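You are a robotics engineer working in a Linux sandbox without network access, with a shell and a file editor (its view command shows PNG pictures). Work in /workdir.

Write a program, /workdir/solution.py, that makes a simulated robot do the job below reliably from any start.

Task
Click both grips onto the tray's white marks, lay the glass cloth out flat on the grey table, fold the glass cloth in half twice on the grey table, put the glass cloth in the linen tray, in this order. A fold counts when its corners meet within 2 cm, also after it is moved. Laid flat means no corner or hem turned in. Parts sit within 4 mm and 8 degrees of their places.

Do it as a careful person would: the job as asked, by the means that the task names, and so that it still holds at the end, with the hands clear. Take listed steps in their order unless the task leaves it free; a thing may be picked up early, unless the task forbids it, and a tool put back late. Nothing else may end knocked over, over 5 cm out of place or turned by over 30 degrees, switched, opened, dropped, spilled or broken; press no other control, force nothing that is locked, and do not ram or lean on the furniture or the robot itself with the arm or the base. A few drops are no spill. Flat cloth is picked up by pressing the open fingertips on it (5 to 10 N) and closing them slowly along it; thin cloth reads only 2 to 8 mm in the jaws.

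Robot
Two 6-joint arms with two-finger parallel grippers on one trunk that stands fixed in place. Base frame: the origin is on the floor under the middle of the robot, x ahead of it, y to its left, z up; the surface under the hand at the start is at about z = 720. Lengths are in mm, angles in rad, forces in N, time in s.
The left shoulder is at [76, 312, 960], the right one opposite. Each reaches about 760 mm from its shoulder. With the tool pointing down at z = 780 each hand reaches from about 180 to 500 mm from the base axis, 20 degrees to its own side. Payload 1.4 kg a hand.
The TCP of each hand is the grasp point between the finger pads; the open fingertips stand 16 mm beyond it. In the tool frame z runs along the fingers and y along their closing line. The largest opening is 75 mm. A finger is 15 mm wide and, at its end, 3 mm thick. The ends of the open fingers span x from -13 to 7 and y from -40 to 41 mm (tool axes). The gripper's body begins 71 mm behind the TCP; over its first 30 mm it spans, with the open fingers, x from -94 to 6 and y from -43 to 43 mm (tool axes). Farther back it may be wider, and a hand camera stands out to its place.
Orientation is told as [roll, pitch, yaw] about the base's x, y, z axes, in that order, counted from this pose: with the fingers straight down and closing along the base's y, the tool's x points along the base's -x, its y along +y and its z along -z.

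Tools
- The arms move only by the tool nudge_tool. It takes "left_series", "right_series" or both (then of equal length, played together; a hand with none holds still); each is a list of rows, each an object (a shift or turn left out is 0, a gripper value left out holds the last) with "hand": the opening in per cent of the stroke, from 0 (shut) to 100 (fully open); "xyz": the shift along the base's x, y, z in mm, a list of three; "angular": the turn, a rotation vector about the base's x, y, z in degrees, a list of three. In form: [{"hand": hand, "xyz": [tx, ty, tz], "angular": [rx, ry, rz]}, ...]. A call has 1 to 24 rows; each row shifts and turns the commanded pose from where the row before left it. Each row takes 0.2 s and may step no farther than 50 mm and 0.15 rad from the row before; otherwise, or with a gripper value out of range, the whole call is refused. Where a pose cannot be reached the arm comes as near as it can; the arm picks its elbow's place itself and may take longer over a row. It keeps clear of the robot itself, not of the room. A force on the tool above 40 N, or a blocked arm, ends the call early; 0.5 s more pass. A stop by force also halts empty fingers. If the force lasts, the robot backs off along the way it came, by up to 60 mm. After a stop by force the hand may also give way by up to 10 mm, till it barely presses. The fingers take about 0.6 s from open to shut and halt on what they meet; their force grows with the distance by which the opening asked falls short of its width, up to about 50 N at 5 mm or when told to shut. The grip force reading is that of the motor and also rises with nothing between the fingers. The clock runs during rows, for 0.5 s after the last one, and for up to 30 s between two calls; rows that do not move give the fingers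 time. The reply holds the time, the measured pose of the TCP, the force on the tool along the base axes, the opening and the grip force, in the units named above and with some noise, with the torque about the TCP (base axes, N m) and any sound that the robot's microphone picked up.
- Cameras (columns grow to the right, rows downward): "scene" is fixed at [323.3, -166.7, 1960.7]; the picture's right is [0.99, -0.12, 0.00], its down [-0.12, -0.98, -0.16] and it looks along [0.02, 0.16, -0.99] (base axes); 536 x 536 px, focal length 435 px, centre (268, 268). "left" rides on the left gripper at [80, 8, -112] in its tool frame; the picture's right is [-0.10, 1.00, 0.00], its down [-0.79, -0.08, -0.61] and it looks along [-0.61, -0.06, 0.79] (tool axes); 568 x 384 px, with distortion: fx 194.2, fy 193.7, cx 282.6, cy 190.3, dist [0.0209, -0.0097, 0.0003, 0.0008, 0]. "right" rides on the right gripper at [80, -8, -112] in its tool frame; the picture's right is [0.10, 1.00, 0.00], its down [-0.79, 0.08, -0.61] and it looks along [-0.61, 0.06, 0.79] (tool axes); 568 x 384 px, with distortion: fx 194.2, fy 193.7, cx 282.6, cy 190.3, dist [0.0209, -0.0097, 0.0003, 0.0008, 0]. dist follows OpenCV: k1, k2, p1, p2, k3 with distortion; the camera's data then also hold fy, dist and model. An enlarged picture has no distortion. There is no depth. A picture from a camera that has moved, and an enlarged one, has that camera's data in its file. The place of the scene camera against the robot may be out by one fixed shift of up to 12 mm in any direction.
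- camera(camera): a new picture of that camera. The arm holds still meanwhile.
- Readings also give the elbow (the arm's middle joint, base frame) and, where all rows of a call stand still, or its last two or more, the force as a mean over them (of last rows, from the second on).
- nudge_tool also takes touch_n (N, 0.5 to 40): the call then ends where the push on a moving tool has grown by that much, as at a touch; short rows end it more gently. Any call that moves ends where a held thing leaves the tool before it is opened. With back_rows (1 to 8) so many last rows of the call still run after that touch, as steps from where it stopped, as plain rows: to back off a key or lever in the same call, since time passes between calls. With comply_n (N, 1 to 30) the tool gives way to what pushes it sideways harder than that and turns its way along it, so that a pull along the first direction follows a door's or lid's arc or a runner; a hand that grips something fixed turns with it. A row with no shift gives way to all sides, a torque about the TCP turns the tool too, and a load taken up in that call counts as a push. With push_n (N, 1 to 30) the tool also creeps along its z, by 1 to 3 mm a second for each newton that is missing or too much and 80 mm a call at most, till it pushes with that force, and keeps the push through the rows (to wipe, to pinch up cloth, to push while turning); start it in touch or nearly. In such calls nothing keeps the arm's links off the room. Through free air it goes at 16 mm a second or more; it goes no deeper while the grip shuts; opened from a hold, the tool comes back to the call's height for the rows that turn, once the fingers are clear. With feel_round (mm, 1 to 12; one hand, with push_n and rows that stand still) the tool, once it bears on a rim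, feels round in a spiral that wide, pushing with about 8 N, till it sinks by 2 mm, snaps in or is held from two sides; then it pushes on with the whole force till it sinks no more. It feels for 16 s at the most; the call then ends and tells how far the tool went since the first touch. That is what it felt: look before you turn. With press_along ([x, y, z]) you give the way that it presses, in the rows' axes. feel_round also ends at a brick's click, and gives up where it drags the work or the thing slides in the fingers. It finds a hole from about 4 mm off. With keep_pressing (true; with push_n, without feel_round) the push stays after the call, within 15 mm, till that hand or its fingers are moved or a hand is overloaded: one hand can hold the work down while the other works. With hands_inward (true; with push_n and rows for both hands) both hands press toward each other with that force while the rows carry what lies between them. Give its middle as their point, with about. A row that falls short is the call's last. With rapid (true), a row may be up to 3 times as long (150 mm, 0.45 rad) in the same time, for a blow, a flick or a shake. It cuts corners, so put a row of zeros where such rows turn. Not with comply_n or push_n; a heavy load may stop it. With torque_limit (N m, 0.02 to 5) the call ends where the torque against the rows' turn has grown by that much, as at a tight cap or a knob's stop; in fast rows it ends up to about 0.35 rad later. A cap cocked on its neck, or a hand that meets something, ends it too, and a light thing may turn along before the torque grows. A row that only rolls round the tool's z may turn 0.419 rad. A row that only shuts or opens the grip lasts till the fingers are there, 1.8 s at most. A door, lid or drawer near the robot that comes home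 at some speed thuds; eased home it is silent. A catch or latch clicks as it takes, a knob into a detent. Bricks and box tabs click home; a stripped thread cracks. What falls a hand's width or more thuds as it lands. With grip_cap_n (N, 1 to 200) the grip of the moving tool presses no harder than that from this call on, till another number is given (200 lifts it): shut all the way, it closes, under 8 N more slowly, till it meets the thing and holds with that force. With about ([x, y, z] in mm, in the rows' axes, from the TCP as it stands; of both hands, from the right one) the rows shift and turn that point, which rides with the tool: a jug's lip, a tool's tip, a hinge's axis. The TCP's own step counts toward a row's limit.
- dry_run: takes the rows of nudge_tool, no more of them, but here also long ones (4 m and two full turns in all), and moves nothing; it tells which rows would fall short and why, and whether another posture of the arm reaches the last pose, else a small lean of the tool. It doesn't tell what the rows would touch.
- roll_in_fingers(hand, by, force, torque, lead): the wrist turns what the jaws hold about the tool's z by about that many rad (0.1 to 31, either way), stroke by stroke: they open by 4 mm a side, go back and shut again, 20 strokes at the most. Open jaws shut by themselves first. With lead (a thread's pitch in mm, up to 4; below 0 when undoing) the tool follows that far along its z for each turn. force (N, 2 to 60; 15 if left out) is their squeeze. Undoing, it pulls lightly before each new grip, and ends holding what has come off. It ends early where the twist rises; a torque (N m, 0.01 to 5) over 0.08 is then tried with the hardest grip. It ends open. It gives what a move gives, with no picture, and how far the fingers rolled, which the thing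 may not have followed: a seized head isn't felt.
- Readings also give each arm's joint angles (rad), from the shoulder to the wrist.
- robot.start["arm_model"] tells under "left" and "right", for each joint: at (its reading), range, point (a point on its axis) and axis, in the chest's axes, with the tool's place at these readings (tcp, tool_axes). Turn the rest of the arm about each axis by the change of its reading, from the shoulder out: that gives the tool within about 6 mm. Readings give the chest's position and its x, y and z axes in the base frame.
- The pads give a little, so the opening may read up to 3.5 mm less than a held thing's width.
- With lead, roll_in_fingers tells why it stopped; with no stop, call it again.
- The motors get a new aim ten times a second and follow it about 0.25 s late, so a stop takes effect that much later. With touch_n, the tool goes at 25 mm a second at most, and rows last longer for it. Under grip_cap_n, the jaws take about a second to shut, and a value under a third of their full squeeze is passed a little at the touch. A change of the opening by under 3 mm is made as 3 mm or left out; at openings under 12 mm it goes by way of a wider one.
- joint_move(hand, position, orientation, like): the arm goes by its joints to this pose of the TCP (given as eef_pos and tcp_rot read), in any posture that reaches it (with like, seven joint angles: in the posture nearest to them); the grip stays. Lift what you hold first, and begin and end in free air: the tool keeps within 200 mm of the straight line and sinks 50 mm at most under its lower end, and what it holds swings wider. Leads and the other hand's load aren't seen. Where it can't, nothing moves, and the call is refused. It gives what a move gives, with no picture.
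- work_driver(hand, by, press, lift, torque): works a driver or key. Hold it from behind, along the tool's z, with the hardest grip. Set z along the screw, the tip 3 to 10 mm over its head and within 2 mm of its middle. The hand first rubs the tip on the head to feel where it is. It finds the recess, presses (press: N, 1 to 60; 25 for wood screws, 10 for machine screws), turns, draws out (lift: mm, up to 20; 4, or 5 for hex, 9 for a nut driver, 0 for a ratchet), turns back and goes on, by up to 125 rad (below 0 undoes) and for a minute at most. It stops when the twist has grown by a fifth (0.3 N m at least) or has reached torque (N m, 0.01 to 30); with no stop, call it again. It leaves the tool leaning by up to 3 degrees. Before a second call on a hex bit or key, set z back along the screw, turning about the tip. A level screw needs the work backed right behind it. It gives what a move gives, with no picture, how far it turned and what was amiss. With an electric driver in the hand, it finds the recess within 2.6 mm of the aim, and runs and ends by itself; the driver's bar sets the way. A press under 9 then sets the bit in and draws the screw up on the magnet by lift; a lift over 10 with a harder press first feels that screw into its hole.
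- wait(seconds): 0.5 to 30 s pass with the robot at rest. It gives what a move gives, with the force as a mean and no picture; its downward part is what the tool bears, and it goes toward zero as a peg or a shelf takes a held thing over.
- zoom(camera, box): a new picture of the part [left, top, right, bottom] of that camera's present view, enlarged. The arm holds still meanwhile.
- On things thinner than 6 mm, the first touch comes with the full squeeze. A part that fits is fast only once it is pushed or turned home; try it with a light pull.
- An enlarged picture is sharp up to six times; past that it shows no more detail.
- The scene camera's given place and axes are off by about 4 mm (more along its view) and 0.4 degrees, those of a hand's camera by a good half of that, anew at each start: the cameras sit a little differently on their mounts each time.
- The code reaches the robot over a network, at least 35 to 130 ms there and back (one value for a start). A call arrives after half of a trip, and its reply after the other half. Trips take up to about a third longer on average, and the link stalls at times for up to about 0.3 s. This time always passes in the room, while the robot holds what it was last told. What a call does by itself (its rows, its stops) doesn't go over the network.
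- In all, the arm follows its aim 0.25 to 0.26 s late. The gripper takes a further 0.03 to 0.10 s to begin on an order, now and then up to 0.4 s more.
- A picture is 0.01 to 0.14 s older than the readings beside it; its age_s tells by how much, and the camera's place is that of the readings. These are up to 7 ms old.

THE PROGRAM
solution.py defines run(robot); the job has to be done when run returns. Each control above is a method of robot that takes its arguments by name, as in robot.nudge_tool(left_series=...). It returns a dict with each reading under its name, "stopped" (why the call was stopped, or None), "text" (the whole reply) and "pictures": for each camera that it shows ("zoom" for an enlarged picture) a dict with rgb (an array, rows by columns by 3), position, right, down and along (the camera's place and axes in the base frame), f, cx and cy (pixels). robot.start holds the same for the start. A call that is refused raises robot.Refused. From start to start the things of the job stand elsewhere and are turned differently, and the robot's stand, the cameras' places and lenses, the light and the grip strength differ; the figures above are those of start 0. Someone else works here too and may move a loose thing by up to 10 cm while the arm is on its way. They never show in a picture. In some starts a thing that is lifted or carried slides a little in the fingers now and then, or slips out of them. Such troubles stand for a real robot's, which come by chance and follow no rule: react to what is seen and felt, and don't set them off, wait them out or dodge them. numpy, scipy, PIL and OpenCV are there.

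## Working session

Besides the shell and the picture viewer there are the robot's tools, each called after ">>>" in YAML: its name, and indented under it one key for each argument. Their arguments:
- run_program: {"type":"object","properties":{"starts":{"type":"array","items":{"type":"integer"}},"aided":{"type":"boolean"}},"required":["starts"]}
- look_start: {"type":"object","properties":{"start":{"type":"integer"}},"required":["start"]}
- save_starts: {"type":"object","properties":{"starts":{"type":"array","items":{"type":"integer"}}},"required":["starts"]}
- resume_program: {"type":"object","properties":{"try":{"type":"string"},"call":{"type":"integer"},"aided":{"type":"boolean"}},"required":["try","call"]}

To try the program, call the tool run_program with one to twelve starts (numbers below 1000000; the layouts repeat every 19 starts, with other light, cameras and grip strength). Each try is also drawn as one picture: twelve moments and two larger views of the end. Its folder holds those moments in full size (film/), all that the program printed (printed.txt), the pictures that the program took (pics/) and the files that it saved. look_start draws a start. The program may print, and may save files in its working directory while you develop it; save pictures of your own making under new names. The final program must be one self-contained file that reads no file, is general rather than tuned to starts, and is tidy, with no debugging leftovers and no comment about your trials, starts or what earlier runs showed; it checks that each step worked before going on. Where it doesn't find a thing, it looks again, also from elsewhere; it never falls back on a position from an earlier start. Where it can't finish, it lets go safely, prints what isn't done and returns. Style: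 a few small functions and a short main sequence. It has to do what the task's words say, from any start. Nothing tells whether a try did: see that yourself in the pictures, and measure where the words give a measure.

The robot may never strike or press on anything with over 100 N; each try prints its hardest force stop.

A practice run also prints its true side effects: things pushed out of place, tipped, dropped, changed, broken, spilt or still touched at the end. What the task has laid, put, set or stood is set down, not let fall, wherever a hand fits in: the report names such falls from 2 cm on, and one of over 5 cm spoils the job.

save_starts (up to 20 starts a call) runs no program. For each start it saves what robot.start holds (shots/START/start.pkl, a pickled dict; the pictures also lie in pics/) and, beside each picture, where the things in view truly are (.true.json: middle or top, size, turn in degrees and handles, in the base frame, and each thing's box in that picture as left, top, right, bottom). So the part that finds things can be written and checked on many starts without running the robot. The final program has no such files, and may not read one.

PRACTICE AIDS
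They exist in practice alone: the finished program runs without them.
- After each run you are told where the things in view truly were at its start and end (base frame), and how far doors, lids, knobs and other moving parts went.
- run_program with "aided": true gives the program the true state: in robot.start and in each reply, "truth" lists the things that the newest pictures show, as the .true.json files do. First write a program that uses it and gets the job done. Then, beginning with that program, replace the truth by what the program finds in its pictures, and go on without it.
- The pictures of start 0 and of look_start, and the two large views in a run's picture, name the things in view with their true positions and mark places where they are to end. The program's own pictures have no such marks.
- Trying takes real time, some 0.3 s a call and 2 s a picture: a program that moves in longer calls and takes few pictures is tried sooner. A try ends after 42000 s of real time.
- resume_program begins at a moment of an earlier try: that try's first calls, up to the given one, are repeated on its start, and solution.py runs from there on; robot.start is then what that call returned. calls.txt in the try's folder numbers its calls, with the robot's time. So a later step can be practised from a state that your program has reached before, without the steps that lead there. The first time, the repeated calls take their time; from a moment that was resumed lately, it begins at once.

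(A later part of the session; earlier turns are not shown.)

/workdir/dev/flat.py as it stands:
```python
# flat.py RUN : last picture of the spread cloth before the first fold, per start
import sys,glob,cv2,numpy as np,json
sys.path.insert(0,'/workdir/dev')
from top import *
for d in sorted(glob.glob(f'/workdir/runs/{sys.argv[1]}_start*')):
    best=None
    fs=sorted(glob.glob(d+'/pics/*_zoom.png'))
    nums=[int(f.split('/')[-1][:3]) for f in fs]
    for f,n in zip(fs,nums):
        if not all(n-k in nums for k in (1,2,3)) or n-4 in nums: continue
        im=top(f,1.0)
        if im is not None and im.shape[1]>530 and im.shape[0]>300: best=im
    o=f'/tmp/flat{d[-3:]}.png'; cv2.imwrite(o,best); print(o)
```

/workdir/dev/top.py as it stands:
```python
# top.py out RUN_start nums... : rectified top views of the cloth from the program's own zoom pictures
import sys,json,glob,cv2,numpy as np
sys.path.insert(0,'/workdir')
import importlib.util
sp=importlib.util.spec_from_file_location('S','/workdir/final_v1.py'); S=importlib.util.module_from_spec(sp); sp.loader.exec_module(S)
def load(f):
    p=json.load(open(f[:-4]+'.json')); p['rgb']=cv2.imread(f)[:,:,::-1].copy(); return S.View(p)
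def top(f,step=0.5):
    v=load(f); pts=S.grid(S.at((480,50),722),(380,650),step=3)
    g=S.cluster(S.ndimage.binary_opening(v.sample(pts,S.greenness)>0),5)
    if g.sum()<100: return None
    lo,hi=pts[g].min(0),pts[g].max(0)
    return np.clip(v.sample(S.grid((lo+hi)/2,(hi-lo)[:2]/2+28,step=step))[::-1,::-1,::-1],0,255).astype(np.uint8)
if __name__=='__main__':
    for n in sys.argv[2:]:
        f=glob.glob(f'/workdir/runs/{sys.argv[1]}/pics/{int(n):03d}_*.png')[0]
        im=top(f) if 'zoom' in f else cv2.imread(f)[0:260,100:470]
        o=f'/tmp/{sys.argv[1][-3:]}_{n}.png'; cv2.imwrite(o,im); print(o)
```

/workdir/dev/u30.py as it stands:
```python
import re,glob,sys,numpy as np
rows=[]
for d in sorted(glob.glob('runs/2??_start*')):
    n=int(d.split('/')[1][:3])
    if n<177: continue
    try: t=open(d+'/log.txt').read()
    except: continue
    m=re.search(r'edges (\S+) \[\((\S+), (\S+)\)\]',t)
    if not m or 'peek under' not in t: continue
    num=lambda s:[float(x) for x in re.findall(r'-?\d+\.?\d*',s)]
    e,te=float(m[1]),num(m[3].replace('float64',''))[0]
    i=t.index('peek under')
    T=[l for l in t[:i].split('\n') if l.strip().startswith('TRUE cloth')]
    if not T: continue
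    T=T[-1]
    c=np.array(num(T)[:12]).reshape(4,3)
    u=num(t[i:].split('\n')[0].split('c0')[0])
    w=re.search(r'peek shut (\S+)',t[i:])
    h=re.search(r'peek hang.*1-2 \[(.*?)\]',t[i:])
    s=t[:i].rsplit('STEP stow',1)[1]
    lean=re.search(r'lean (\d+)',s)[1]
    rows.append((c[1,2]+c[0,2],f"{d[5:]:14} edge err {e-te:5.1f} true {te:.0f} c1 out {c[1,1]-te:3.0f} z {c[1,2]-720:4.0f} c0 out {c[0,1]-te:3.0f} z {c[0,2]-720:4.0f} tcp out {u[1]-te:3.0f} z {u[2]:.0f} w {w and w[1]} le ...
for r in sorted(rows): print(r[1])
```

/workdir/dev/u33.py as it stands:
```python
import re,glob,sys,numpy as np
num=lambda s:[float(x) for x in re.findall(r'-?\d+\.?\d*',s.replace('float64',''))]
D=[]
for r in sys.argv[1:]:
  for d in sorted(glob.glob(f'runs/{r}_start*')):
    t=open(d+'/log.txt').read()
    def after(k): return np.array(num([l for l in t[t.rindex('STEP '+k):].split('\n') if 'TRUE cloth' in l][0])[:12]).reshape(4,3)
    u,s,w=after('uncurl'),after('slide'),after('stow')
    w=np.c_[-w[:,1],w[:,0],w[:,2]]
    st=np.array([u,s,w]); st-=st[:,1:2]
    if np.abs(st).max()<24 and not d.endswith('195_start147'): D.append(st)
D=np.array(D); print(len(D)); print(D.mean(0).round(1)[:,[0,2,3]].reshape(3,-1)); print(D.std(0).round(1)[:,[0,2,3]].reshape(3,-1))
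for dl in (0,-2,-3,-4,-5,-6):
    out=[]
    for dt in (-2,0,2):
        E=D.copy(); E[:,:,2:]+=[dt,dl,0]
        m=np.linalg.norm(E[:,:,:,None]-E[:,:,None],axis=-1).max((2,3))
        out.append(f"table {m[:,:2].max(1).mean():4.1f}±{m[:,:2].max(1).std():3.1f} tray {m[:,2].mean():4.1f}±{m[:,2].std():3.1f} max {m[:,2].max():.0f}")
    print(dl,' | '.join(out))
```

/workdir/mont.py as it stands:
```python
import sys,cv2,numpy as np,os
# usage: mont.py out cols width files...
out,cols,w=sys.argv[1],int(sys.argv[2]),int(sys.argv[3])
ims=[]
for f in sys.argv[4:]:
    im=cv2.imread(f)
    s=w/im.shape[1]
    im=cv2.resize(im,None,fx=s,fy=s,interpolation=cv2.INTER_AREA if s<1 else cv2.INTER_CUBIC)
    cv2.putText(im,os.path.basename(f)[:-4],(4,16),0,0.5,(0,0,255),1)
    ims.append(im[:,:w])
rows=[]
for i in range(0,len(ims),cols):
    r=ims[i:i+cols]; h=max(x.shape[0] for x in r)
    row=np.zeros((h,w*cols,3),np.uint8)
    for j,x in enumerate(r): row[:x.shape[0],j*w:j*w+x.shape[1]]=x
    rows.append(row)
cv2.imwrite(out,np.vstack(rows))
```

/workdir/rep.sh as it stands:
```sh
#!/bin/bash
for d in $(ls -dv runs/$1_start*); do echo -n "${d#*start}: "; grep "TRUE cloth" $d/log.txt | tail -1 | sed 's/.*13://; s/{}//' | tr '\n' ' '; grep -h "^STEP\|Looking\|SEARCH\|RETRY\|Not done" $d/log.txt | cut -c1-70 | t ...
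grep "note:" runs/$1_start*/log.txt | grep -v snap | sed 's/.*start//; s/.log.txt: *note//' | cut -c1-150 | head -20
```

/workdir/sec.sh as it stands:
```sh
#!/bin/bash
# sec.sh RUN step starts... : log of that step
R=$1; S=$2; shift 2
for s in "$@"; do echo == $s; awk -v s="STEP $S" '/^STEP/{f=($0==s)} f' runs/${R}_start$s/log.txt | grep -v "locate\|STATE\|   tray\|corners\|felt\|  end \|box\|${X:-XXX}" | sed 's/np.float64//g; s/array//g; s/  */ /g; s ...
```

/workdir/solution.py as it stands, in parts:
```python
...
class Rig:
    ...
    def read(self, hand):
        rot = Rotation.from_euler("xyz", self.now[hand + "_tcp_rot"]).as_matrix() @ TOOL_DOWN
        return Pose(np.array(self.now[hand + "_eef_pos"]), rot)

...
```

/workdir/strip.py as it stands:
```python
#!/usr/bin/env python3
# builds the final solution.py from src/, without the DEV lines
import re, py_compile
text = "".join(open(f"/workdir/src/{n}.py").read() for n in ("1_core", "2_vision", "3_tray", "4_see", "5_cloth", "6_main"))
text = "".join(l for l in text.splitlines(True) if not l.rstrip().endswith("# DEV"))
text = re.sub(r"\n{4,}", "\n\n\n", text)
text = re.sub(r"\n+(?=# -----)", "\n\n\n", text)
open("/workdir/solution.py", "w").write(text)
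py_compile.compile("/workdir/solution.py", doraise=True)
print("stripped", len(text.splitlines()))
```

>>> run_program:
  starts: [189,190,191,192,193,194,195,196,197,198,199,200]
  aided: true

```text
start 189: the program ran to its end; ended at 531 s after 528 calls; force stops 0; side effects: none; picture: runs/205_start189/film.png
truly, at the start (base frame, mm): linen tray middle [442.0, 273.0, 740.0], turned -90.0 degrees; tray grip middle [392.0, 293.0, 736.0], turned -90.0 degrees; tray grip middle [492.0, 253.0, 736.0], turned -90.0 degrees; glass cloth middle [489.0, -268.0, 738.0], its own corners [[434.0, -154.0, 721.0], [576.0, -178.0, 721.0], [482.0, -300.0, 743.0], [325.0, -360.0, 722.0]], 30% lying open; grey table top [597.0, -61.0, 720.0], turned -90.0 degrees; linen tray top [442.0, 273.0, 725.0], turned 0.0 degrees
truly, at the end (base frame, mm): linen tray middle [454.0, 282.0, 740.0], turned -87.0 degrees; tray grip middle [291.0, 274.0, 759.0], turned -87.0 degrees; tray grip middle [617.0, 290.0, 759.0], turned -87.0 degrees; glass cloth middle [466.0, 278.0, 728.0], its own corners [[583.0, 365.0, 728.0], [581.0, 357.0, 726.0], [583.0, 358.0, 735.0], [586.0, 360.0, 728.0]], 27% lying open; grey table top [597.0, -61.0, 720.0], turned -90.0 degrees; linen tray top [454.0, 282.0, 725.0], turned 3.0 degrees

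start 190: the program ran to its end; ended at 497 s after 514 calls; force stops 0; side effects: none; picture: runs/205_start190/film.png
truly, at the start (base frame, mm): linen tray middle [442.0, 261.0, 740.0], turned -90.0 degrees; tray grip middle [393.0, 281.0, 736.0], turned -90.0 degrees; tray grip middle [492.0, 241.0, 736.0], turned -90.0 degrees; glass cloth middle [489.0, -268.0, 738.0], its own corners [[434.0, -154.0, 721.0], [576.0, -178.0, 721.0], [482.0, -300.0, 743.0], [325.0, -360.0, 722.0]], 30% lying open; grey table top [597.0, -61.0, 720.0], turned -90.0 degrees; linen tray top [442.0, 261.0, 725.0], turned 0.0 degrees
truly, at the end (base frame, mm): linen tray middle [449.0, 265.0, 740.0], turned -89.0 degrees; tray grip middle [286.0, 261.0, 759.0], turned -89.0 degrees; tray grip middle [612.0, 270.0, 759.0], turned -89.0 degrees; glass cloth middle [467.0, 262.0, 728.0], its own corners [[586.0, 345.0, 727.0], [583.0, 338.0, 726.0], [583.0, 341.0, 732.0], [585.0, 344.0, 729.0]], 26% lying open; grey table top [597.0, -61.0, 720.0], turned -90.0 degrees; linen tray top [449.0, 265.0, 725.0], turned 1.0 degrees

start 191: the program ran to its end; ended at 484 s after 507 calls; force stops 0; side effects: none; picture: runs/205_start191/film.png
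truly, at the start (base frame, mm): linen tray middle [440.0, 248.0, 740.0], turned -91.0 degrees; tray grip middle [391.0, 270.0, 736.0], turned -91.0 degrees; tray grip middle [490.0, 227.0, 736.0], turned -91.0 degrees; glass cloth middle [489.0, -268.0, 738.0], its own corners [[434.0, -154.0, 721.0], [576.0, -178.0, 721.0], [482.0, -300.0, 743.0], [325.0, -360.0, 722.0]], 30% lying open; grey table top [597.0, -61.0, 720.0], turned -90.0 degrees; linen tray top [440.0, 248.0, 725.0], turned -1.0 degrees
truly, at the end (base frame, mm): linen tray middle [452.0, 257.0, 740.0], turned -88.0 degrees; tray grip middle [289.0, 252.0, 759.0], turned -89.0 degrees; tray grip middle [615.0, 261.0, 759.0], turned -88.0 degrees; glass cloth middle [479.0, 254.0, 728.0], its own corners [[595.0, 343.0, 728.0], [593.0, 338.0, 726.0], [588.0, 335.0, 731.0], [594.0, 338.0, 729.0]], 27% lying open; grey table top [597.0, -61.0, 720.0], turned -90.0 degrees; linen tray top [452.0, 257.0, 725.0], turned 2.0 degrees

start 192: the program ran to its end; ended at 450 s after 468 calls; force stops 0; side effects: none; picture: runs/205_start192/film.png
truly, at the start (base frame, mm): linen tray middle [405.0, 291.0, 740.0], turned -80.0 degrees; tray grip middle [352.0, 303.0, 736.0], turned -80.0 degrees; tray grip middle [457.0, 280.0, 736.0], turned -80.0 degrees; glass cloth middle [439.0, -218.0, 738.0], its own corners [[384.0, -104.0, 721.0], [526.0, -128.0, 721.0], [432.0, -250.0, 743.0], [275.0, -310.0, 722.0]], 30% lying open; grey table top [547.0, -11.0, 720.0], turned -90.0 degrees; linen tray top [405.0, 291.0, 725.0], turned 10.0 degrees
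truly, at the end (base frame, mm): linen tray middle [415.0, 301.0, 740.0], turned -77.0 degrees; tray grip middle [256.0, 265.0, 759.0], turned 103.0 degrees; tray grip middle [574.0, 336.0, 759.0], turned -78.0 degrees; glass cloth middle [412.0, 293.0, 728.0], its own corners [[504.0, 404.0, 728.0], [505.0, 398.0, 726.0], [502.0, 395.0, 731.0], [506.0, 400.0, 729.0]], 27% lying open; grey table top [547.0, -11.0, 720.0], turned -90.0 degrees; linen tray top [415.0, 301.0, 725.0], turned 13.0 degrees

start 193: the program ran to its end; ended at 503 s after 532 calls; force stops 0; side effects: none; picture: runs/205_start193/film.png
truly, at the start (base frame, mm): linen tray middle [454.0, 299.0, 740.0], turned -93.0 degrees; tray grip middle [405.0, 321.0, 736.0], turned -93.0 degrees; tray grip middle [503.0, 276.0, 736.0], turned -93.0 degrees; glass cloth middle [489.0, -218.0, 738.0], its own corners [[434.0, -104.0, 721.0], [576.0, -128.0, 721.0], [482.0, -250.0, 743.0], [325.0, -310.0, 722.0]], 30% lying open; grey table top [597.0, -11.0, 720.0], turned -90.0 degrees; linen tray top [454.0, 299.0, 725.0], turned -3.0 degrees
truly, at the end (base frame, mm): linen tray middle [466.0, 305.0, 740.0], turned -90.0 degrees; tray grip middle [303.0, 305.0, 759.0], turned -90.0 degrees; tray grip middle [629.0, 306.0, 759.0], turned -90.0 degrees; glass cloth middle [476.0, 295.0, 728.0], its own corners [[597.0, 373.0, 727.0], [595.0, 365.0, 726.0], [595.0, 367.0, 736.0], [600.0, 371.0, 728.0]], 26% lying open; grey table top [597.0, -11.0, 720.0], turned -90.0 degrees; linen tray top [466.0, 305.0, 725.0], turned 0.0 degrees

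start 194: the program ran to its end; ended at 772 s after 777 calls; force stops 0; side effects: none; picture: runs/205_start194/film.png
truly, at the start (base frame, mm): linen tray middle [390.0, 259.0, 740.0], turned -89.0 degrees; tray grip middle [339.0, 278.0, 736.0], turned -89.0 degrees; tray grip middle [440.0, 240.0, 736.0], turned -89.0 degrees; glass cloth middle [439.0, -268.0, 738.0], its own corners [[384.0, -154.0, 721.0], [526.0, -178.0, 721.0], [432.0, -300.0, 743.0], [275.0, -360.0, 722.0]], 30% lying open; grey table top [547.0, -61.0, 720.0], turned -90.0 degrees; linen tray top [390.0, 259.0, 725.0], turned 1.0 degrees
truly, at the end (base frame, mm): linen tray middle [398.0, 266.0, 740.0], turned -86.0 degrees; tray grip middle [235.0, 256.0, 759.0], turned -87.0 degrees; tray grip middle [561.0, 276.0, 759.0], turned -87.0 degrees; glass cloth middle [410.0, 257.0, 728.0], its own corners [[520.0, 353.0, 727.0], [519.0, 346.0, 726.0], [521.0, 343.0, 731.0], [522.0, 347.0, 728.0]], 26% lying open; grey table top [547.0, -61.0, 720.0], turned -90.0 degrees; linen tray top [398.0, 266.0, 725.0], turned 4.0 degrees

start 195: the program ran to its end; ended at 465 s after 484 calls; force stops 0; side effects: none; picture: runs/205_start195/film.png
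truly, at the start (base frame, mm): linen tray middle [447.0, 250.0, 740.0], turned -99.0 degrees; tray grip middle [401.0, 278.0, 736.0], turned -99.0 degrees; tray grip middle [493.0, 222.0, 736.0], turned -99.0 degrees; glass cloth middle [489.0, -268.0, 738.0], its own corners [[434.0, -154.0, 721.0], [576.0, -178.0, 721.0], [482.0, -300.0, 743.0], [325.0, -360.0, 722.0]], 30% lying open; grey table top [597.0, -61.0, 720.0], turned -90.0 degrees; linen tray top [447.0, 250.0, 725.0], turned -9.0 degrees
truly, at the end (base frame, mm): linen tray middle [459.0, 257.0, 740.0], turned -96.0 degrees; tray grip middle [297.0, 273.0, 759.0], turned -95.0 degrees; tray grip middle [621.0, 241.0, 759.0], turned -96.0 degrees; glass cloth middle [472.0, 252.0, 728.0], its own corners [[599.0, 326.0, 728.0], [597.0, 320.0, 726.0], [595.0, 316.0, 734.0], [597.0, 318.0, 729.0]], 27% lying open; grey table top [597.0, -61.0, 720.0], turned -90.0 degrees; linen tray top [459.0, 257.0, 725.0], turned -6.0 degrees

start 196: the program ran to its end; ended at 571 s after 563 calls; force stops 0; side effects: none; picture: runs/205_start196/film.png
truly, at the start (base frame, mm): linen tray middle [392.0, 369.0, 740.0], turned -91.0 degrees; tray grip middle [343.0, 390.0, 736.0], turned -91.0 degrees; tray grip middle [442.0, 348.0, 736.0], turned -91.0 degrees; glass cloth middle [439.0, -168.0, 738.0], its own corners [[384.0, -54.0, 721.0], [526.0, -78.0, 721.0], [432.0, -200.0, 743.0], [275.0, -260.0, 722.0]], 30% lying open; grey table top [547.0, 39.0, 720.0], turned -90.0 degrees; linen tray top [392.0, 369.0, 725.0], turned -1.0 degrees
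truly, at the end (base frame, mm): linen tray middle [401.0, 378.0, 740.0], turned -88.0 degrees; tray grip middle [238.0, 372.0, 759.0], turned -88.0 degrees; tray grip middle [564.0, 384.0, 759.0], turned -88.0 degrees; glass cloth middle [413.0, 372.0, 728.0], its own corners [[528.0, 457.0, 728.0], [525.0, 451.0, 726.0], [528.0, 457.0, 733.0], [529.0, 461.0, 729.0]], 26% lying open; grey table top [547.0, 39.0, 720.0], turned -90.0 degrees; linen tray top [401.0, 378.0, 725.0], turned 2.0 degrees

start 197: the program ran to its end; ended at 555 s after 531 calls; force stops 0; side effects: none; picture: runs/205_start197/film.png
truly, at the start (base frame, mm): linen tray middle [392.0, 319.0, 740.0], turned -91.0 degrees; tray grip middle [343.0, 340.0, 736.0], turned -91.0 degrees; tray grip middle [442.0, 298.0, 736.0], turned -91.0 degrees; glass cloth middle [439.0, -218.0, 738.0], its own corners [[384.0, -104.0, 721.0], [526.0, -128.0, 721.0], [432.0, -250.0, 743.0], [275.0, -310.0, 722.0]], 30% lying open; grey table top [547.0, -11.0, 720.0], turned -90.0 degrees; linen tray top [392.0, 319.0, 725.0], turned -1.0 degrees
truly, at the end (base frame, mm): linen tray middle [402.0, 327.0, 740.0], turned -90.0 degrees; tray grip middle [239.0, 327.0, 759.0], turned -90.0 degrees; tray grip middle [565.0, 327.0, 759.0], turned -90.0 degrees; glass cloth middle [412.0, 325.0, 728.0], its own corners [[531.0, 408.0, 728.0], [531.0, 400.0, 726.0], [528.0, 404.0, 734.0], [532.0, 404.0, 729.0]], 27% lying open; grey table top [547.0, -11.0, 720.0], turned -90.0 degrees; linen tray top [402.0, 327.0, 725.0], turned 0.0 degrees

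start 198: the program ran to its end; ended at 513 s after 518 calls; force stops 0; side effects: none; picture: runs/205_start198/film.png
truly, at the start (base frame, mm): linen tray middle [446.0, 254.0, 740.0], turned -87.0 degrees; tray grip middle [395.0, 271.0, 736.0], turned -87.0 degrees; tray grip middle [497.0, 237.0, 736.0], turned -87.0 degrees; glass cloth middle [489.0, -268.0, 738.0], its own corners [[434.0, -154.0, 721.0], [576.0, -178.0, 721.0], [482.0, -300.0, 743.0], [325.0, -360.0, 722.0]], 30% lying open; grey table top [597.0, -61.0, 720.0], turned -90.0 degrees; linen tray top [446.0, 254.0, 725.0], turned 3.0 degrees
truly, at the end (base frame, mm): linen tray middle [455.0, 258.0, 740.0], turned -86.0 degrees; tray grip middle [292.0, 246.0, 759.0], turned -86.0 degrees; tray grip middle [617.0, 270.0, 759.0], turned -86.0 degrees; glass cloth middle [476.0, 251.0, 728.0], its own corners [[589.0, 345.0, 728.0], [590.0, 340.0, 726.0], [580.0, 341.0, 731.0], [581.0, 343.0, 729.0]], 26% lying open; grey table top [597.0, -61.0, 720.0], turned -90.0 degrees; linen tray top [455.0, 258.0, 725.0], turned 4.0 degrees

start 199: the program ran to its end; ended at 563 s after 520 calls; force stops 0; side effects: none; picture: runs/205_start199/film.png
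truly, at the start (base frame, mm): linen tray middle [505.0, 218.0, 740.0], turned -92.0 degrees; tray grip middle [456.0, 240.0, 736.0], turned -92.0 degrees; tray grip middle [555.0, 196.0, 736.0], turned -92.0 degrees; glass cloth middle [539.0, -318.0, 738.0], its own corners [[484.0, -204.0, 721.0], [626.0, -228.0, 721.0], [532.0, -350.0, 743.0], [375.0, -410.0, 722.0]], 30% lying open; grey table top [647.0, -111.0, 720.0], turned -90.0 degrees; linen tray top [505.0, 218.0, 725.0], turned -2.0 degrees
truly, at the end (base frame, mm): linen tray middle [513.0, 224.0, 740.0], turned -90.0 degrees; tray grip middle [350.0, 224.0, 759.0], turned -90.0 degrees; tray grip middle [676.0, 225.0, 759.0], turned -90.0 degrees; glass cloth middle [531.0, 217.0, 728.0], its own corners [[656.0, 294.0, 728.0], [654.0, 289.0, 726.0], [651.0, 289.0, 731.0], [654.0, 291.0, 729.0]], 26% lying open; grey table top [647.0, -111.0, 720.0], turned -90.0 degrees; linen tray top [513.0, 224.0, 725.0], turned 0.0 degrees

start 200: the program ran to its end; ended at 493 s after 518 calls; force stops 0; side effects: none; picture: runs/205_start200/film.png
truly, at the start (base frame, mm): linen tray middle [401.0, 353.0, 740.0], turned -92.0 degrees; tray grip middle [352.0, 375.0, 736.0], turned -92.0 degrees; tray grip middle [450.0, 331.0, 736.0], turned -92.0 degrees; glass cloth middle [439.0, -168.0, 738.0], its own corners [[384.0, -54.0, 721.0], [526.0, -78.0, 721.0], [432.0, -200.0, 743.0], [275.0, -260.0, 722.0]], 30% lying open; grey table top [547.0, 39.0, 720.0], turned -90.0 degrees; linen tray top [401.0, 353.0, 725.0], turned -2.0 degrees
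truly, at the end (base frame, mm): linen tray middle [413.0, 361.0, 740.0], turned -90.0 degrees; tray grip middle [250.0, 361.0, 759.0], turned -91.0 degrees; tray grip middle [576.0, 360.0, 759.0], turned -90.0 degrees; glass cloth middle [432.0, 354.0, 728.0], its own corners [[556.0, 427.0, 728.0], [556.0, 423.0, 726.0], [548.0, 431.0, 730.0], [554.0, 432.0, 728.0]], 26% lying open; grey table top [547.0, 39.0, 720.0], turned -90.0 degrees; linen tray top [413.0, 361.0, 725.0], turned 0.0 degrees
```

```bash
cd /workdir; ./rep.sh 205 2>&1 | cut -c1-200; python3 dev/u33.py 205 | head -8; python3 dev/u30.py | grep ^205; W=200 ./sec.sh 205 spread 194 | grep "^ T\|STEP\|Look"; grep "box" runs/205_start194/log.txt; awk '/edges/{exit} {print}' runs/205_start192/log.txt | grep -v "locate\|STATE" | cut -c1-170
```

```text
189:  [8.5 9.3 7.9 5.8 9.9 6.2]  spread spread fold1 fold2 unroll uncurl slide stow home 
190:  [7.7 6.7 4.7 2.4 7.1 7. ]  spread spread fold1 fold2 uncurl slide stow home 
191:  [ 5.7  7.7  7.   5.2 11.   3.2]  spread spread fold1 fold2 uncurl slide stow home 
192:  [6.4 6.6 6.7 4.6 9.7 3.7]  spread spread fold1 fold2 uncurl slide stow home 
193:  [ 8.3 10.2 10.2  3.7 11.   8.1]  spread spread fold1 fold2 unroll uncurl slide stow home 
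194:  [ 7.1  6.2  5.1  6.4 10.8  3.7]  spread spread fold1    RETRY middle left 2.2 Looking again: a place is out of reach. spread fold1 fold2 unroll uncurl slide stow home 
195:  [ 6.6  9.2  5.7  8.3 12.3  3.6]  spread spread fold1 fold2 uncurl slide stow home 
196:  [ 7.   9.7  5.7  4.2  5.  11.2]  spread spread fold1 fold2 unroll uncurl slide stow home 
197:  [8.2 9.4 6.4 4.2 7.8 5.1]  spread spread fold1 fold2 unroll uncurl slide stow home 
198:  [ 5.5 11.2  3.   8.3 10.3  9.9]  spread spread fold1 fold2 uncurl slide stow home 
199:  [5.7 5.8 4.1 3.7 7.7 3.6]  spread spread fold1 fold2 uncurl slide stow home 
200:  [ 4.5 12.   6.4  5.4  9.2  9.4]  spread spread fold1 fold2 uncurl slide stow home 
194: 385.8 ["left hand out of reach, approached as far as the arm can: row 1 (row 1: the arm can't take that pose from this posture; short by 0.0 mm a
196: 528.5 ['left hand out of reach, approached as far as the arm can: row 1 (row 1: the arm is stretched; short by 7.0 mm and 0.017 rad)']
200: 88.6 ['left hand out of reach, approached as far as the arm can: row 2 (row 2: joint 4 at its end (1 is at the shoulder); short by 5.0 mm and 0.0
12
[[-7.1  5.3  1.8  2.5  6.8  5.  -1.8  7.8  2.5]
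 [-7.1  5.1  0.2  2.4  8.2  4.8 -1.8  8.1  0.4]
 [-6.9  1.3  1.5 -2.6 -2.3  6.6 -5.1  0.8  2.7]]
[[1.4 1.2 0.4 3.4 5.3 1.2 3.7 3.3 0.6]
 [1.  1.4 1.  3.5 4.9 1.4 3.7 3.1 2.2]
 [1.6 1.2 0.5 3.5 3.7 2.  3.1 3.2 0.5]]
0 table 12.7±2.8 tray 10.6±2.0 max 14 | table 13.5±2.5 tray 10.6±1.3 max 12 | table 14.5±2.7 tray 11.1±1.4 max 14
205_start189   edge err  14.1 true 414 c1 out  23 z   -7 c0 out  29 z   -8 tcp out  10 z 724 w 3.9 lean 10  hang -13.0
205_start197   edge err   0.6 true 464 c1 out  27 z   -7 c0 out  31 z   -8 tcp out  -3 z 725 w 3.8 lean 10  hang 14.0
205_start199   edge err  19.4 true 364 c1 out  27 z   -7 c0 out  33 z   -8 tcp out  15 z 724 w 3.8 lean 10  hang 3.0
205_start200   edge err  12.4 true 514 c1 out  28 z   -7 c0 out  34 z   -6 tcp out   8 z 724 w 4.0 lean 20  hang 15.0
205_start190   edge err   7.7 true 414 c1 out  24 z   -5 c0 out  28 z   -5 tcp out   4 z 723 w 4.0 lean 10 LOOSE hang -2.0
205_start198   edge err   2.1 true 414 c1 out  25 z   -5 c0 out  30 z   -5 tcp out  -1 z 725 w 3.9 lean 10  hang 5.0
205_start195   edge err   9.1 true 414 c1 out  24 z   -4 c0 out  31 z   -5 tcp out   6 z 724 w 4.0 lean 10  hang 7.0
205_start194   edge err   8.0 true 414 c1 out  24 z   -4 c0 out  26 z   -3 tcp out   4 z 723 w 4.1 lean 10 LOOSE hang 14.0
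205_start191   edge err  19.7 true 414 c1 out  23 z   -3 c0 out  29 z   -3 tcp out  16 z 724 w 4.1 lean 10  hang 3.0
205_start193   edge err   8.4 true 464 c1 out  20 z   -1 c0 out  26 z    0 tcp out   5 z 724 w 3.8 lean 10  hang -5.0
205_start192   edge err  -1.3 true 464 c1 out  19 z    0 c0 out  22 z    2 tcp out  -5 z 724 w 3.7 lean 10 LOOSE hang -2.0
205_start196   edge err  -7.6 true 514 c1 out  11 z    1 c0 out  17 z    2 tcp out -11 z 724 w 4.0 lean 20 LOOSE hang 0.0
STEP spread
 T [[384, -154, 721], [526, -178, 721], [432, -300, 743], [275, -360, 722]] 0.3 784.0  [144. 155.6 169.4 233.1 155.3 310. ] {}
 T [[355, -14, 721], [535, -143, 721], [437, -295, 732], [274, -363, 722]] 0.42 782.0  [221.5 181.2 176.9 358.3 292.9 341.4] {}
STEP spread
 T [[355, -14, 721], [535, -143, 721], [437, -295, 732], [274, -363, 722]] 0.42 782.0  [221.5 181.2 176.9 358.3 292.9 341.4] {}
 T [[284, 121, 721], [616, 111, 721], [615, -378, 721], [284, -372, 722]] 0.99 727.0  [332.2 489. 331.1 493. 598.8 586.1] {}
STEP spread
 T [[306, 125, 721], [599, 120, 721], [616, -373, 721], [281, -366, 722]] 0.96 739.0  [293. 493.3 335.1 491.6 586.6 580.8] {}
 T [[294, 120, 721], [627, 108, 721], [617, -383, 721], [288, -373, 722]] 0.99 727.0  [333.2 491.1 329.2 493. 597.8 588.5] {}
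   box [ 438.  -287.6  722. ] [293.7 193. ] -28.0 folds 0 edge 422.03113111374773
   box [ 435.6 -232.9  722. ] [393.2 226.8] -13.2 folds 0 edge 422.03113111374773
   box [ 461.2 -126.5  722. ] [497.6 321.4] 0.1 folds 0 edge 422.03113111374773
   box [ 464.1 -122.1  722. ] [491.  321.8] -1.5 folds 1 edge 422.03113111374773
   box [ 468.4 -129.6  722. ] [496.1 322. ] -0.6 folds 0 edge 422.03113111374773
   box [ 435.1 -127.5  722. ] [494.4 158. ] -0.2 folds 1 edge 422.03113111374773
   box [432.7 -19.  722. ] [250.4 166.8] -1.6 folds 2 edge 422.03113111374773
   box [427.6 -29.9 722. ] [253.3 158.5] -1.9 folds 2 edge 422.03113111374773
   box [427.  -30.9 722. ] [249.  156.1] -0.5 folds 3 edge 422.03113111374773
   box [352.5 325.7 722. ] [244.2 155.9] 1.5 folds 3 edge 422.03113111374773
   box [637.2 286.  722. ] [250.5 159.1] -88.8 folds 3 edge 422.03113111374773
   tray [410.6 282.9] 10.18 [([405.0, 291.0, 740.0], 10.0)]
   tray [410.7 282.8] 10.16 [([405.0, 291.0, 740.0], 10.0)]
   TRUE grip  in tray [-50.1  21. ] [725.0, 747.0] yaw 0.0 tilt 0 tray [405.0, 291.0] 10.0
   TRUE grip  in tray [ 49.3 -19.9] [725.0, 747.0] yaw 0.0 tilt 0 tray [405.0, 291.0] 10.0
      grip [357.9 294.6 736. ] 12.6 77.5 100.1 0.14 1.02
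      grip [463.2 272.4 736. ] 14.7 78.5 100.4 0.07 1.01
      grip [357.6 292.7 736. ] 13.8 80.7 100.2 0.14 1.01
      mark -2.4 0.55 1.08
      held 0.0 -2.6 width 13.9 0.0
   TRUE grip over in tray [-162.6   -0.8] [762.0, 785.0] yaw 0.0 tilt 1 tray [405.0, 291.0] 10.0
      in 0 2 [-2.   2.1  3.3]
   note: 30.5 ['heard: snap']
      press -0.5 9 [-2.4  2.7  0.9] 15.1
   tray [410.6 282.7] 10.19 [([405.0, 291.0, 740.0], 10.0)]
   TRUE grip  in tray [-163.4    0.4] [748.0, 770.0] yaw 0.0 tilt 0 tray [405.0, 291.0] 10.0
   TRUE grip  in tray [ 49.3 -19.9] [725.0, 747.0] yaw 0.0 tilt 0 tray [405.0, 291.0] 10.0
      grip [248.2 259.7 736. ] 15.0 81.2 100.3 0.07 1.01
      grip [463.1 272.2 736. ] 14.7 78.3 100.3 0.07 1.01
      grip [464.  269.5 736. ] 13.7 80.8 100.0 0.14 1.02
      mark -0.9 0.49 1.05
      held -2.0 -1.0 width 13.6 0.0
   TRUE grip over in tray [-163.4    0.4] [748.0, 770.0] yaw 0.0 tilt 0 tray [405.0, 291.0] 10.0
   TRUE grip over in tray [162.8   1.8] [768.0, 791.0] yaw 0.0 tilt 1 tray [405.0, 291.0] 10.0
      in 0 2 [-0.5 -0.9  2.7]
      press -0.5 9 [-0.5 -1.3 -3.6] 9.8
   note: 60.6 ['heard: snap']
      press -0.5 16 [-0.3 -0.8 -6.7] 16.2
   tray [410.2 283.5] 10.52 [([404.0, 292.0, 740.0], 10.0)]
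   TRUE grip  in tray [-162.6   -0.8] [748.0, 770.0] yaw 0.0 tilt 0 tray [404.0, 292.0] 10.0
   TRUE grip  in tray [163.6   0.6] [748.0, 770.0] yaw 0.0 tilt 0 tray [404.0, 292.0] 10.0
   tray [410.2 283.5] 10.52 [([404.0, 292.0, 740.0], 10.0)]
```

```bash
cd /workdir && ./strip.py; python3 dev/unused.py; grep -n "DEV\|truth" solution.py; wc -l solution.py; python3 -c "import ast;ast.parse(open('solution.py').read())" && cp solution.py final_v3.py; diff final_v2.py final_v3.py
```

```text
stripped 1497
local outline {'view'}
undefined set()
long []
1497 solution.py
1253c1253
<     place = at(stripe_border(view, end - 39 * way, line, 35), TOUCH) + STRIPE / 2 * heading(line)
---
>     place = at(stripe_border(view, end - 41 * way, line, 35), TOUCH) + STRIPE / 2 * heading(line)
1383,1384c1383,1384
<     rig.settle(jaw(45, -33), within=2, tries=2)
<     rig.settle(jaw(11, -33), within=1.5)
---
>     rig.settle(jaw(45, -36), within=2, tries=2)
>     rig.settle(jaw(10, -36), within=1.5)
```

>>> run_program:
  starts: [536,537,538,539,540,541,542,543,544,545,546,547]

```text
start 536: the program ran to its end; ended at 677 s after 584 calls; force stops 0; side effects: none; picture: runs/206_start536/film.png
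truly, at the start (base frame, mm): linen tray middle [390.0, 259.0, 740.0], turned -89.0 degrees; tray grip middle [339.0, 278.0, 736.0], turned -89.0 degrees; tray grip middle [440.0, 240.0, 736.0], turned -89.0 degrees; glass cloth middle [439.0, -268.0, 738.0], its own corners [[384.0, -154.0, 721.0], [526.0, -178.0, 721.0], [432.0, -300.0, 743.0], [275.0, -360.0, 722.0]], 30% lying open; grey table top [547.0, -61.0, 720.0], turned -90.0 degrees; linen tray top [390.0, 259.0, 725.0], turned 1.0 degrees
truly, at the end (base frame, mm): linen tray middle [401.0, 267.0, 740.0], turned -86.0 degrees; tray grip middle [238.0, 256.0, 759.0], turned -87.0 degrees; tray grip middle [563.0, 278.0, 759.0], turned -86.0 degrees; glass cloth middle [414.0, 264.0, 728.0], its own corners [[526.0, 354.0, 727.0], [525.0, 347.0, 726.0], [524.0, 350.0, 731.0], [528.0, 353.0, 728.0]], 26% lying open; grey table top [547.0, -61.0, 720.0], turned -90.0 degrees; linen tray top [401.0, 267.0, 725.0], turned 4.0 degrees

start 537: the program ran to its end; ended at 533 s after 479 calls; force stops 0; side effects: none; picture: runs/206_start537/film.png
truly, at the start (base frame, mm): linen tray middle [447.0, 250.0, 740.0], turned -99.0 degrees; tray grip middle [401.0, 278.0, 736.0], turned -99.0 degrees; tray grip middle [493.0, 222.0, 736.0], turned -99.0 degrees; glass cloth middle [489.0, -268.0, 738.0], its own corners [[434.0, -154.0, 721.0], [576.0, -178.0, 721.0], [482.0, -300.0, 743.0], [325.0, -360.0, 722.0]], 30% lying open; grey table top [597.0, -61.0, 720.0], turned -90.0 degrees; linen tray top [447.0, 250.0, 725.0], turned -9.0 degrees
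truly, at the end (base frame, mm): linen tray middle [454.0, 256.0, 740.0], turned -98.0 degrees; tray grip middle [293.0, 278.0, 759.0], turned -98.0 degrees; tray grip middle [616.0, 234.0, 759.0], turned -98.0 degrees; glass cloth middle [459.0, 252.0, 728.0], its own corners [[589.0, 316.0, 728.0], [585.0, 311.0, 726.0], [587.0, 311.0, 731.0], [590.0, 310.0, 728.0]], 27% lying open; grey table top [597.0, -61.0, 720.0], turned -90.0 degrees; linen tray top [454.0, 256.0, 725.0], turned -8.0 degrees

start 538: the program ran to its end; ended at 521 s after 464 calls; force stops 0; side effects: none; picture: runs/206_start538/film.png
truly, at the start (base frame, mm): linen tray middle [392.0, 369.0, 740.0], turned -91.0 degrees; tray grip middle [343.0, 390.0, 736.0], turned -91.0 degrees; tray grip middle [442.0, 348.0, 736.0], turned -91.0 degrees; glass cloth middle [439.0, -168.0, 738.0], its own corners [[384.0, -54.0, 721.0], [526.0, -78.0, 721.0], [432.0, -200.0, 743.0], [275.0, -260.0, 722.0]], 30% lying open; grey table top [547.0, 39.0, 720.0], turned -90.0 degrees; linen tray top [392.0, 369.0, 725.0], turned -1.0 degrees
truly, at the end (base frame, mm): linen tray middle [399.0, 374.0, 740.0], turned -89.0 degrees; tray grip middle [236.0, 372.0, 759.0], turned -89.0 degrees; tray grip middle [562.0, 376.0, 759.0], turned -89.0 degrees; glass cloth middle [412.0, 370.0, 728.0], its own corners [[530.0, 453.0, 727.0], [530.0, 448.0, 726.0], [529.0, 449.0, 731.0], [531.0, 452.0, 729.0]], 25% lying open; grey table top [547.0, 39.0, 720.0], turned -90.0 degrees; linen tray top [399.0, 374.0, 725.0], turned 1.0 degrees

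start 539: the program ran to its end; ended at 534 s after 446 calls; force stops 0; side effects: none; picture: runs/206_start539/film.png
truly, at the start (base frame, mm): linen tray middle [392.0, 319.0, 740.0], turned -91.0 degrees; tray grip middle [343.0, 340.0, 736.0], turned -91.0 degrees; tray grip middle [442.0, 298.0, 736.0], turned -91.0 degrees; glass cloth middle [439.0, -218.0, 738.0], its own corners [[384.0, -104.0, 721.0], [526.0, -128.0, 721.0], [432.0, -250.0, 743.0], [275.0, -310.0, 722.0]], 30% lying open; grey table top [547.0, -11.0, 720.0], turned -90.0 degrees; linen tray top [392.0, 319.0, 725.0], turned -1.0 degrees
truly, at the end (base frame, mm): linen tray middle [399.0, 325.0, 740.0], turned -90.0 degrees; tray grip middle [236.0, 325.0, 759.0], turned -90.0 degrees; tray grip middle [562.0, 326.0, 759.0], turned -90.0 degrees; glass cloth middle [413.0, 322.0, 728.0], its own corners [[528.0, 412.0, 728.0], [525.0, 405.0, 726.0], [526.0, 403.0, 736.0], [531.0, 404.0, 729.0]], 26% lying open; grey table top [547.0, -11.0, 720.0], turned -90.0 degrees; linen tray top [399.0, 325.0, 725.0], turned 0.0 degrees

start 540: the program ran to its end; ended at 505 s after 459 calls; force stops 0; side effects: none; picture: runs/206_start540/film.png
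truly, at the start (base frame, mm): linen tray middle [446.0, 254.0, 740.0], turned -87.0 degrees; tray grip middle [395.0, 271.0, 736.0], turned -87.0 degrees; tray grip middle [497.0, 237.0, 736.0], turned -87.0 degrees; glass cloth middle [489.0, -268.0, 738.0], its own corners [[434.0, -154.0, 721.0], [576.0, -178.0, 721.0], [482.0, -300.0, 743.0], [325.0, -360.0, 722.0]], 30% lying open; grey table top [597.0, -61.0, 720.0], turned -90.0 degrees; linen tray top [446.0, 254.0, 725.0], turned 3.0 degrees
truly, at the end (base frame, mm): linen tray middle [457.0, 262.0, 740.0], turned -84.0 degrees; tray grip middle [294.0, 245.0, 759.0], turned -84.0 degrees; tray grip middle [619.0, 280.0, 759.0], turned -84.0 degrees; glass cloth middle [473.0, 260.0, 728.0], its own corners [[582.0, 358.0, 728.0], [580.0, 350.0, 726.0], [580.0, 350.0, 732.0], [583.0, 353.0, 729.0]], 26% lying open; grey table top [597.0, -61.0, 720.0], turned -90.0 degrees; linen tray top [457.0, 262.0, 725.0], turned 6.0 degrees

start 541: the program ran to its end; ended at 526 s after 459 calls; force stops 0; side effects: none; picture: runs/206_start541/film.png
truly, at the start (base frame, mm): linen tray middle [505.0, 218.0, 740.0], turned -92.0 degrees; tray grip middle [456.0, 240.0, 736.0], turned -92.0 degrees; tray grip middle [555.0, 196.0, 736.0], turned -92.0 degrees; glass cloth middle [539.0, -318.0, 738.0], its own corners [[484.0, -204.0, 721.0], [626.0, -228.0, 721.0], [532.0, -350.0, 743.0], [375.0, -410.0, 722.0]], 30% lying open; grey table top [647.0, -111.0, 720.0], turned -90.0 degrees; linen tray top [505.0, 218.0, 725.0], turned -2.0 degrees
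truly, at the end (base frame, mm): linen tray middle [506.0, 223.0, 740.0], turned -91.0 degrees; tray grip middle [343.0, 227.0, 759.0], turned -92.0 degrees; tray grip middle [669.0, 219.0, 759.0], turned -91.0 degrees; glass cloth middle [511.0, 213.0, 728.0], its own corners [[634.0, 290.0, 727.0], [633.0, 284.0, 726.0], [629.0, 286.0, 731.0], [633.0, 288.0, 729.0]], 26% lying open; grey table top [647.0, -111.0, 720.0], turned -90.0 degrees; linen tray top [506.0, 223.0, 725.0], turned -1.0 degrees

start 542: the program ran to its end; ended at 500 s after 467 calls; force stops 0; side effects: none; picture: runs/206_start542/film.png
truly, at the start (base frame, mm): linen tray middle [401.0, 353.0, 740.0], turned -92.0 degrees; tray grip middle [352.0, 375.0, 736.0], turned -92.0 degrees; tray grip middle [450.0, 331.0, 736.0], turned -92.0 degrees; glass cloth middle [439.0, -168.0, 738.0], its own corners [[384.0, -54.0, 721.0], [526.0, -78.0, 721.0], [432.0, -200.0, 743.0], [275.0, -260.0, 722.0]], 30% lying open; grey table top [547.0, 39.0, 720.0], turned -90.0 degrees; linen tray top [401.0, 353.0, 725.0], turned -2.0 degrees
truly, at the end (base frame, mm): linen tray middle [411.0, 361.0, 740.0], turned -91.0 degrees; tray grip middle [248.0, 365.0, 759.0], turned -91.0 degrees; tray grip middle [574.0, 357.0, 759.0], turned -91.0 degrees; glass cloth middle [418.0, 354.0, 728.0], its own corners [[538.0, 434.0, 726.0], [537.0, 425.0, 726.0], [536.0, 433.0, 731.0], [539.0, 434.0, 728.0]], 25% lying open; grey table top [547.0, 39.0, 720.0], turned -90.0 degrees; linen tray top [411.0, 361.0, 725.0], turned -1.0 degrees

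start 543: the program ran to its end; ended at 586 s after 495 calls; force stops 0; side effects: none; picture: runs/206_start543/film.png
truly, at the start (base frame, mm): linen tray middle [392.0, 298.0, 740.0], turned -86.0 degrees; tray grip middle [341.0, 314.0, 736.0], turned -86.0 degrees; tray grip middle [443.0, 281.0, 736.0], turned -86.0 degrees; glass cloth middle [439.0, -218.0, 738.0], its own corners [[384.0, -104.0, 721.0], [526.0, -128.0, 721.0], [432.0, -250.0, 743.0], [275.0, -310.0, 722.0]], 30% lying open; grey table top [547.0, -11.0, 720.0], turned -90.0 degrees; linen tray top [392.0, 298.0, 725.0], turned 4.0 degrees
truly, at the end (base frame, mm): linen tray middle [402.0, 304.0, 740.0], turned -85.0 degrees; tray grip middle [239.0, 290.0, 759.0], turned -85.0 degrees; tray grip middle [564.0, 318.0, 759.0], turned -85.0 degrees; glass cloth middle [391.0, 297.0, 728.0], its own corners [[502.0, 389.0, 727.0], [502.0, 380.0, 726.0], [501.0, 387.0, 732.0], [502.0, 389.0, 729.0]], 26% lying open; grey table top [547.0, -11.0, 720.0], turned -90.0 degrees; linen tray top [402.0, 304.0, 725.0], turned 5.0 degrees

start 544: the program ran to its end; ended at 524 s after 454 calls; force stops 0; side effects: none; picture: runs/206_start544/film.png
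truly, at the start (base frame, mm): linen tray middle [499.0, 259.0, 740.0], turned -95.0 degrees; tray grip middle [451.0, 283.0, 736.0], turned -95.0 degrees; tray grip middle [547.0, 234.0, 736.0], turned -95.0 degrees; glass cloth middle [539.0, -268.0, 738.0], its own corners [[484.0, -154.0, 721.0], [626.0, -178.0, 721.0], [532.0, -300.0, 743.0], [375.0, -360.0, 722.0]], 30% lying open; grey table top [647.0, -61.0, 720.0], turned -90.0 degrees; linen tray top [499.0, 259.0, 725.0], turned -5.0 degrees
truly, at the end (base frame, mm): linen tray middle [507.0, 265.0, 740.0], turned -94.0 degrees; tray grip middle [344.0, 276.0, 759.0], turned -94.0 degrees; tray grip middle [670.0, 254.0, 759.0], turned -94.0 degrees; glass cloth middle [516.0, 261.0, 728.0], its own corners [[641.0, 331.0, 727.0], [640.0, 325.0, 726.0], [638.0, 328.0, 731.0], [641.0, 331.0, 729.0]], 26% lying open; grey table top [647.0, -61.0, 720.0], turned -90.0 degrees; linen tray top [507.0, 265.0, 725.0], turned -4.0 degrees

start 545: the program ran to its end; ended at 474 s after 435 calls; force stops 0; side effects: none; picture: runs/206_start545/film.png
truly, at the start (base frame, mm): linen tray middle [394.0, 358.0, 740.0], turned -94.0 degrees; tray grip middle [346.0, 382.0, 736.0], turned -94.0 degrees; tray grip middle [443.0, 335.0, 736.0], turned -94.0 degrees; glass cloth middle [439.0, -168.0, 738.0], its own corners [[384.0, -54.0, 721.0], [526.0, -78.0, 721.0], [432.0, -200.0, 743.0], [275.0, -260.0, 722.0]], 30% lying open; grey table top [547.0, 39.0, 720.0], turned -90.0 degrees; linen tray top [394.0, 358.0, 725.0], turned -4.0 degrees
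truly, at the end (base frame, mm): linen tray middle [405.0, 367.0, 740.0], turned -91.0 degrees; tray grip middle [242.0, 371.0, 759.0], turned -91.0 degrees; tray grip middle [568.0, 363.0, 759.0], turned -91.0 degrees; glass cloth middle [420.0, 370.0, 728.0], its own corners [[549.0, 441.0, 727.0], [546.0, 436.0, 726.0], [542.0, 434.0, 731.0], [546.0, 437.0, 729.0]], 26% lying open; grey table top [547.0, 39.0, 720.0], turned -90.0 degrees; linen tray top [405.0, 367.0, 725.0], turned -1.0 degrees

start 546: the program ran to its end; ended at 505 s after 434 calls; force stops 0; side effects: none; picture: runs/206_start546/film.png
truly, at the start (base frame, mm): linen tray middle [449.0, 234.0, 740.0], turned -84.0 degrees; tray grip middle [398.0, 249.0, 736.0], turned -84.0 degrees; tray grip middle [501.0, 220.0, 736.0], turned -84.0 degrees; glass cloth middle [489.0, -268.0, 738.0], its own corners [[434.0, -154.0, 721.0], [576.0, -178.0, 721.0], [482.0, -300.0, 743.0], [325.0, -360.0, 722.0]], 30% lying open; grey table top [597.0, -61.0, 720.0], turned -90.0 degrees; linen tray top [449.0, 234.0, 725.0], turned 6.0 degrees
truly, at the end (base frame, mm): linen tray middle [460.0, 242.0, 740.0], turned -81.0 degrees; tray grip middle [299.0, 216.0, 759.0], turned -81.0 degrees; tray grip middle [621.0, 267.0, 759.0], turned -82.0 degrees; glass cloth middle [466.0, 240.0, 728.0], its own corners [[572.0, 338.0, 728.0], [569.0, 333.0, 726.0], [573.0, 333.0, 730.0], [574.0, 336.0, 728.0]], 26% lying open; grey table top [597.0, -61.0, 720.0], turned -90.0 degrees; linen tray top [460.0, 242.0, 725.0], turned 9.0 degrees

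start 547: the program ran to its end; ended at 498 s after 453 calls; force stops 0; side effects: none; picture: runs/206_start547/film.png
truly, at the start (base frame, mm): linen tray middle [442.0, 255.0, 740.0], turned -89.0 degrees; tray grip middle [392.0, 273.0, 736.0], turned -89.0 degrees; tray grip middle [493.0, 236.0, 736.0], turned -89.0 degrees; glass cloth middle [489.0, -268.0, 738.0], its own corners [[434.0, -154.0, 721.0], [576.0, -178.0, 721.0], [482.0, -300.0, 743.0], [325.0, -360.0, 722.0]], 30% lying open; grey table top [597.0, -61.0, 720.0], turned -90.0 degrees; linen tray top [442.0, 255.0, 725.0], turned 1.0 degrees
truly, at the end (base frame, mm): linen tray middle [453.0, 263.0, 740.0], turned -87.0 degrees; tray grip middle [290.0, 254.0, 759.0], turned -87.0 degrees; tray grip middle [615.0, 273.0, 759.0], turned -87.0 degrees; glass cloth middle [465.0, 261.0, 728.0], its own corners [[578.0, 353.0, 728.0], [578.0, 346.0, 726.0], [578.0, 345.0, 735.0], [580.0, 346.0, 729.0]], 26% lying open; grey table top [597.0, -61.0, 720.0], turned -90.0 degrees; linen tray top [453.0, 263.0, 725.0], turned 3.0 degrees
```

```bash
cd /workdir && for d in runs/206_start*; do echo "== $d"; cat $d/printed.txt; done; python3 mont.py m.png 4 420 $(python3 dev/flat.py 206); cmp solution.py final_v3.py && echo same
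```

```text
== runs/206_start536
== runs/206_start537
== runs/206_start538
== runs/206_start539
== runs/206_start540
== runs/206_start541
== runs/206_start542
== runs/206_start543
== runs/206_start544
== runs/206_start545
== runs/206_start546
== runs/206_start547
same
```

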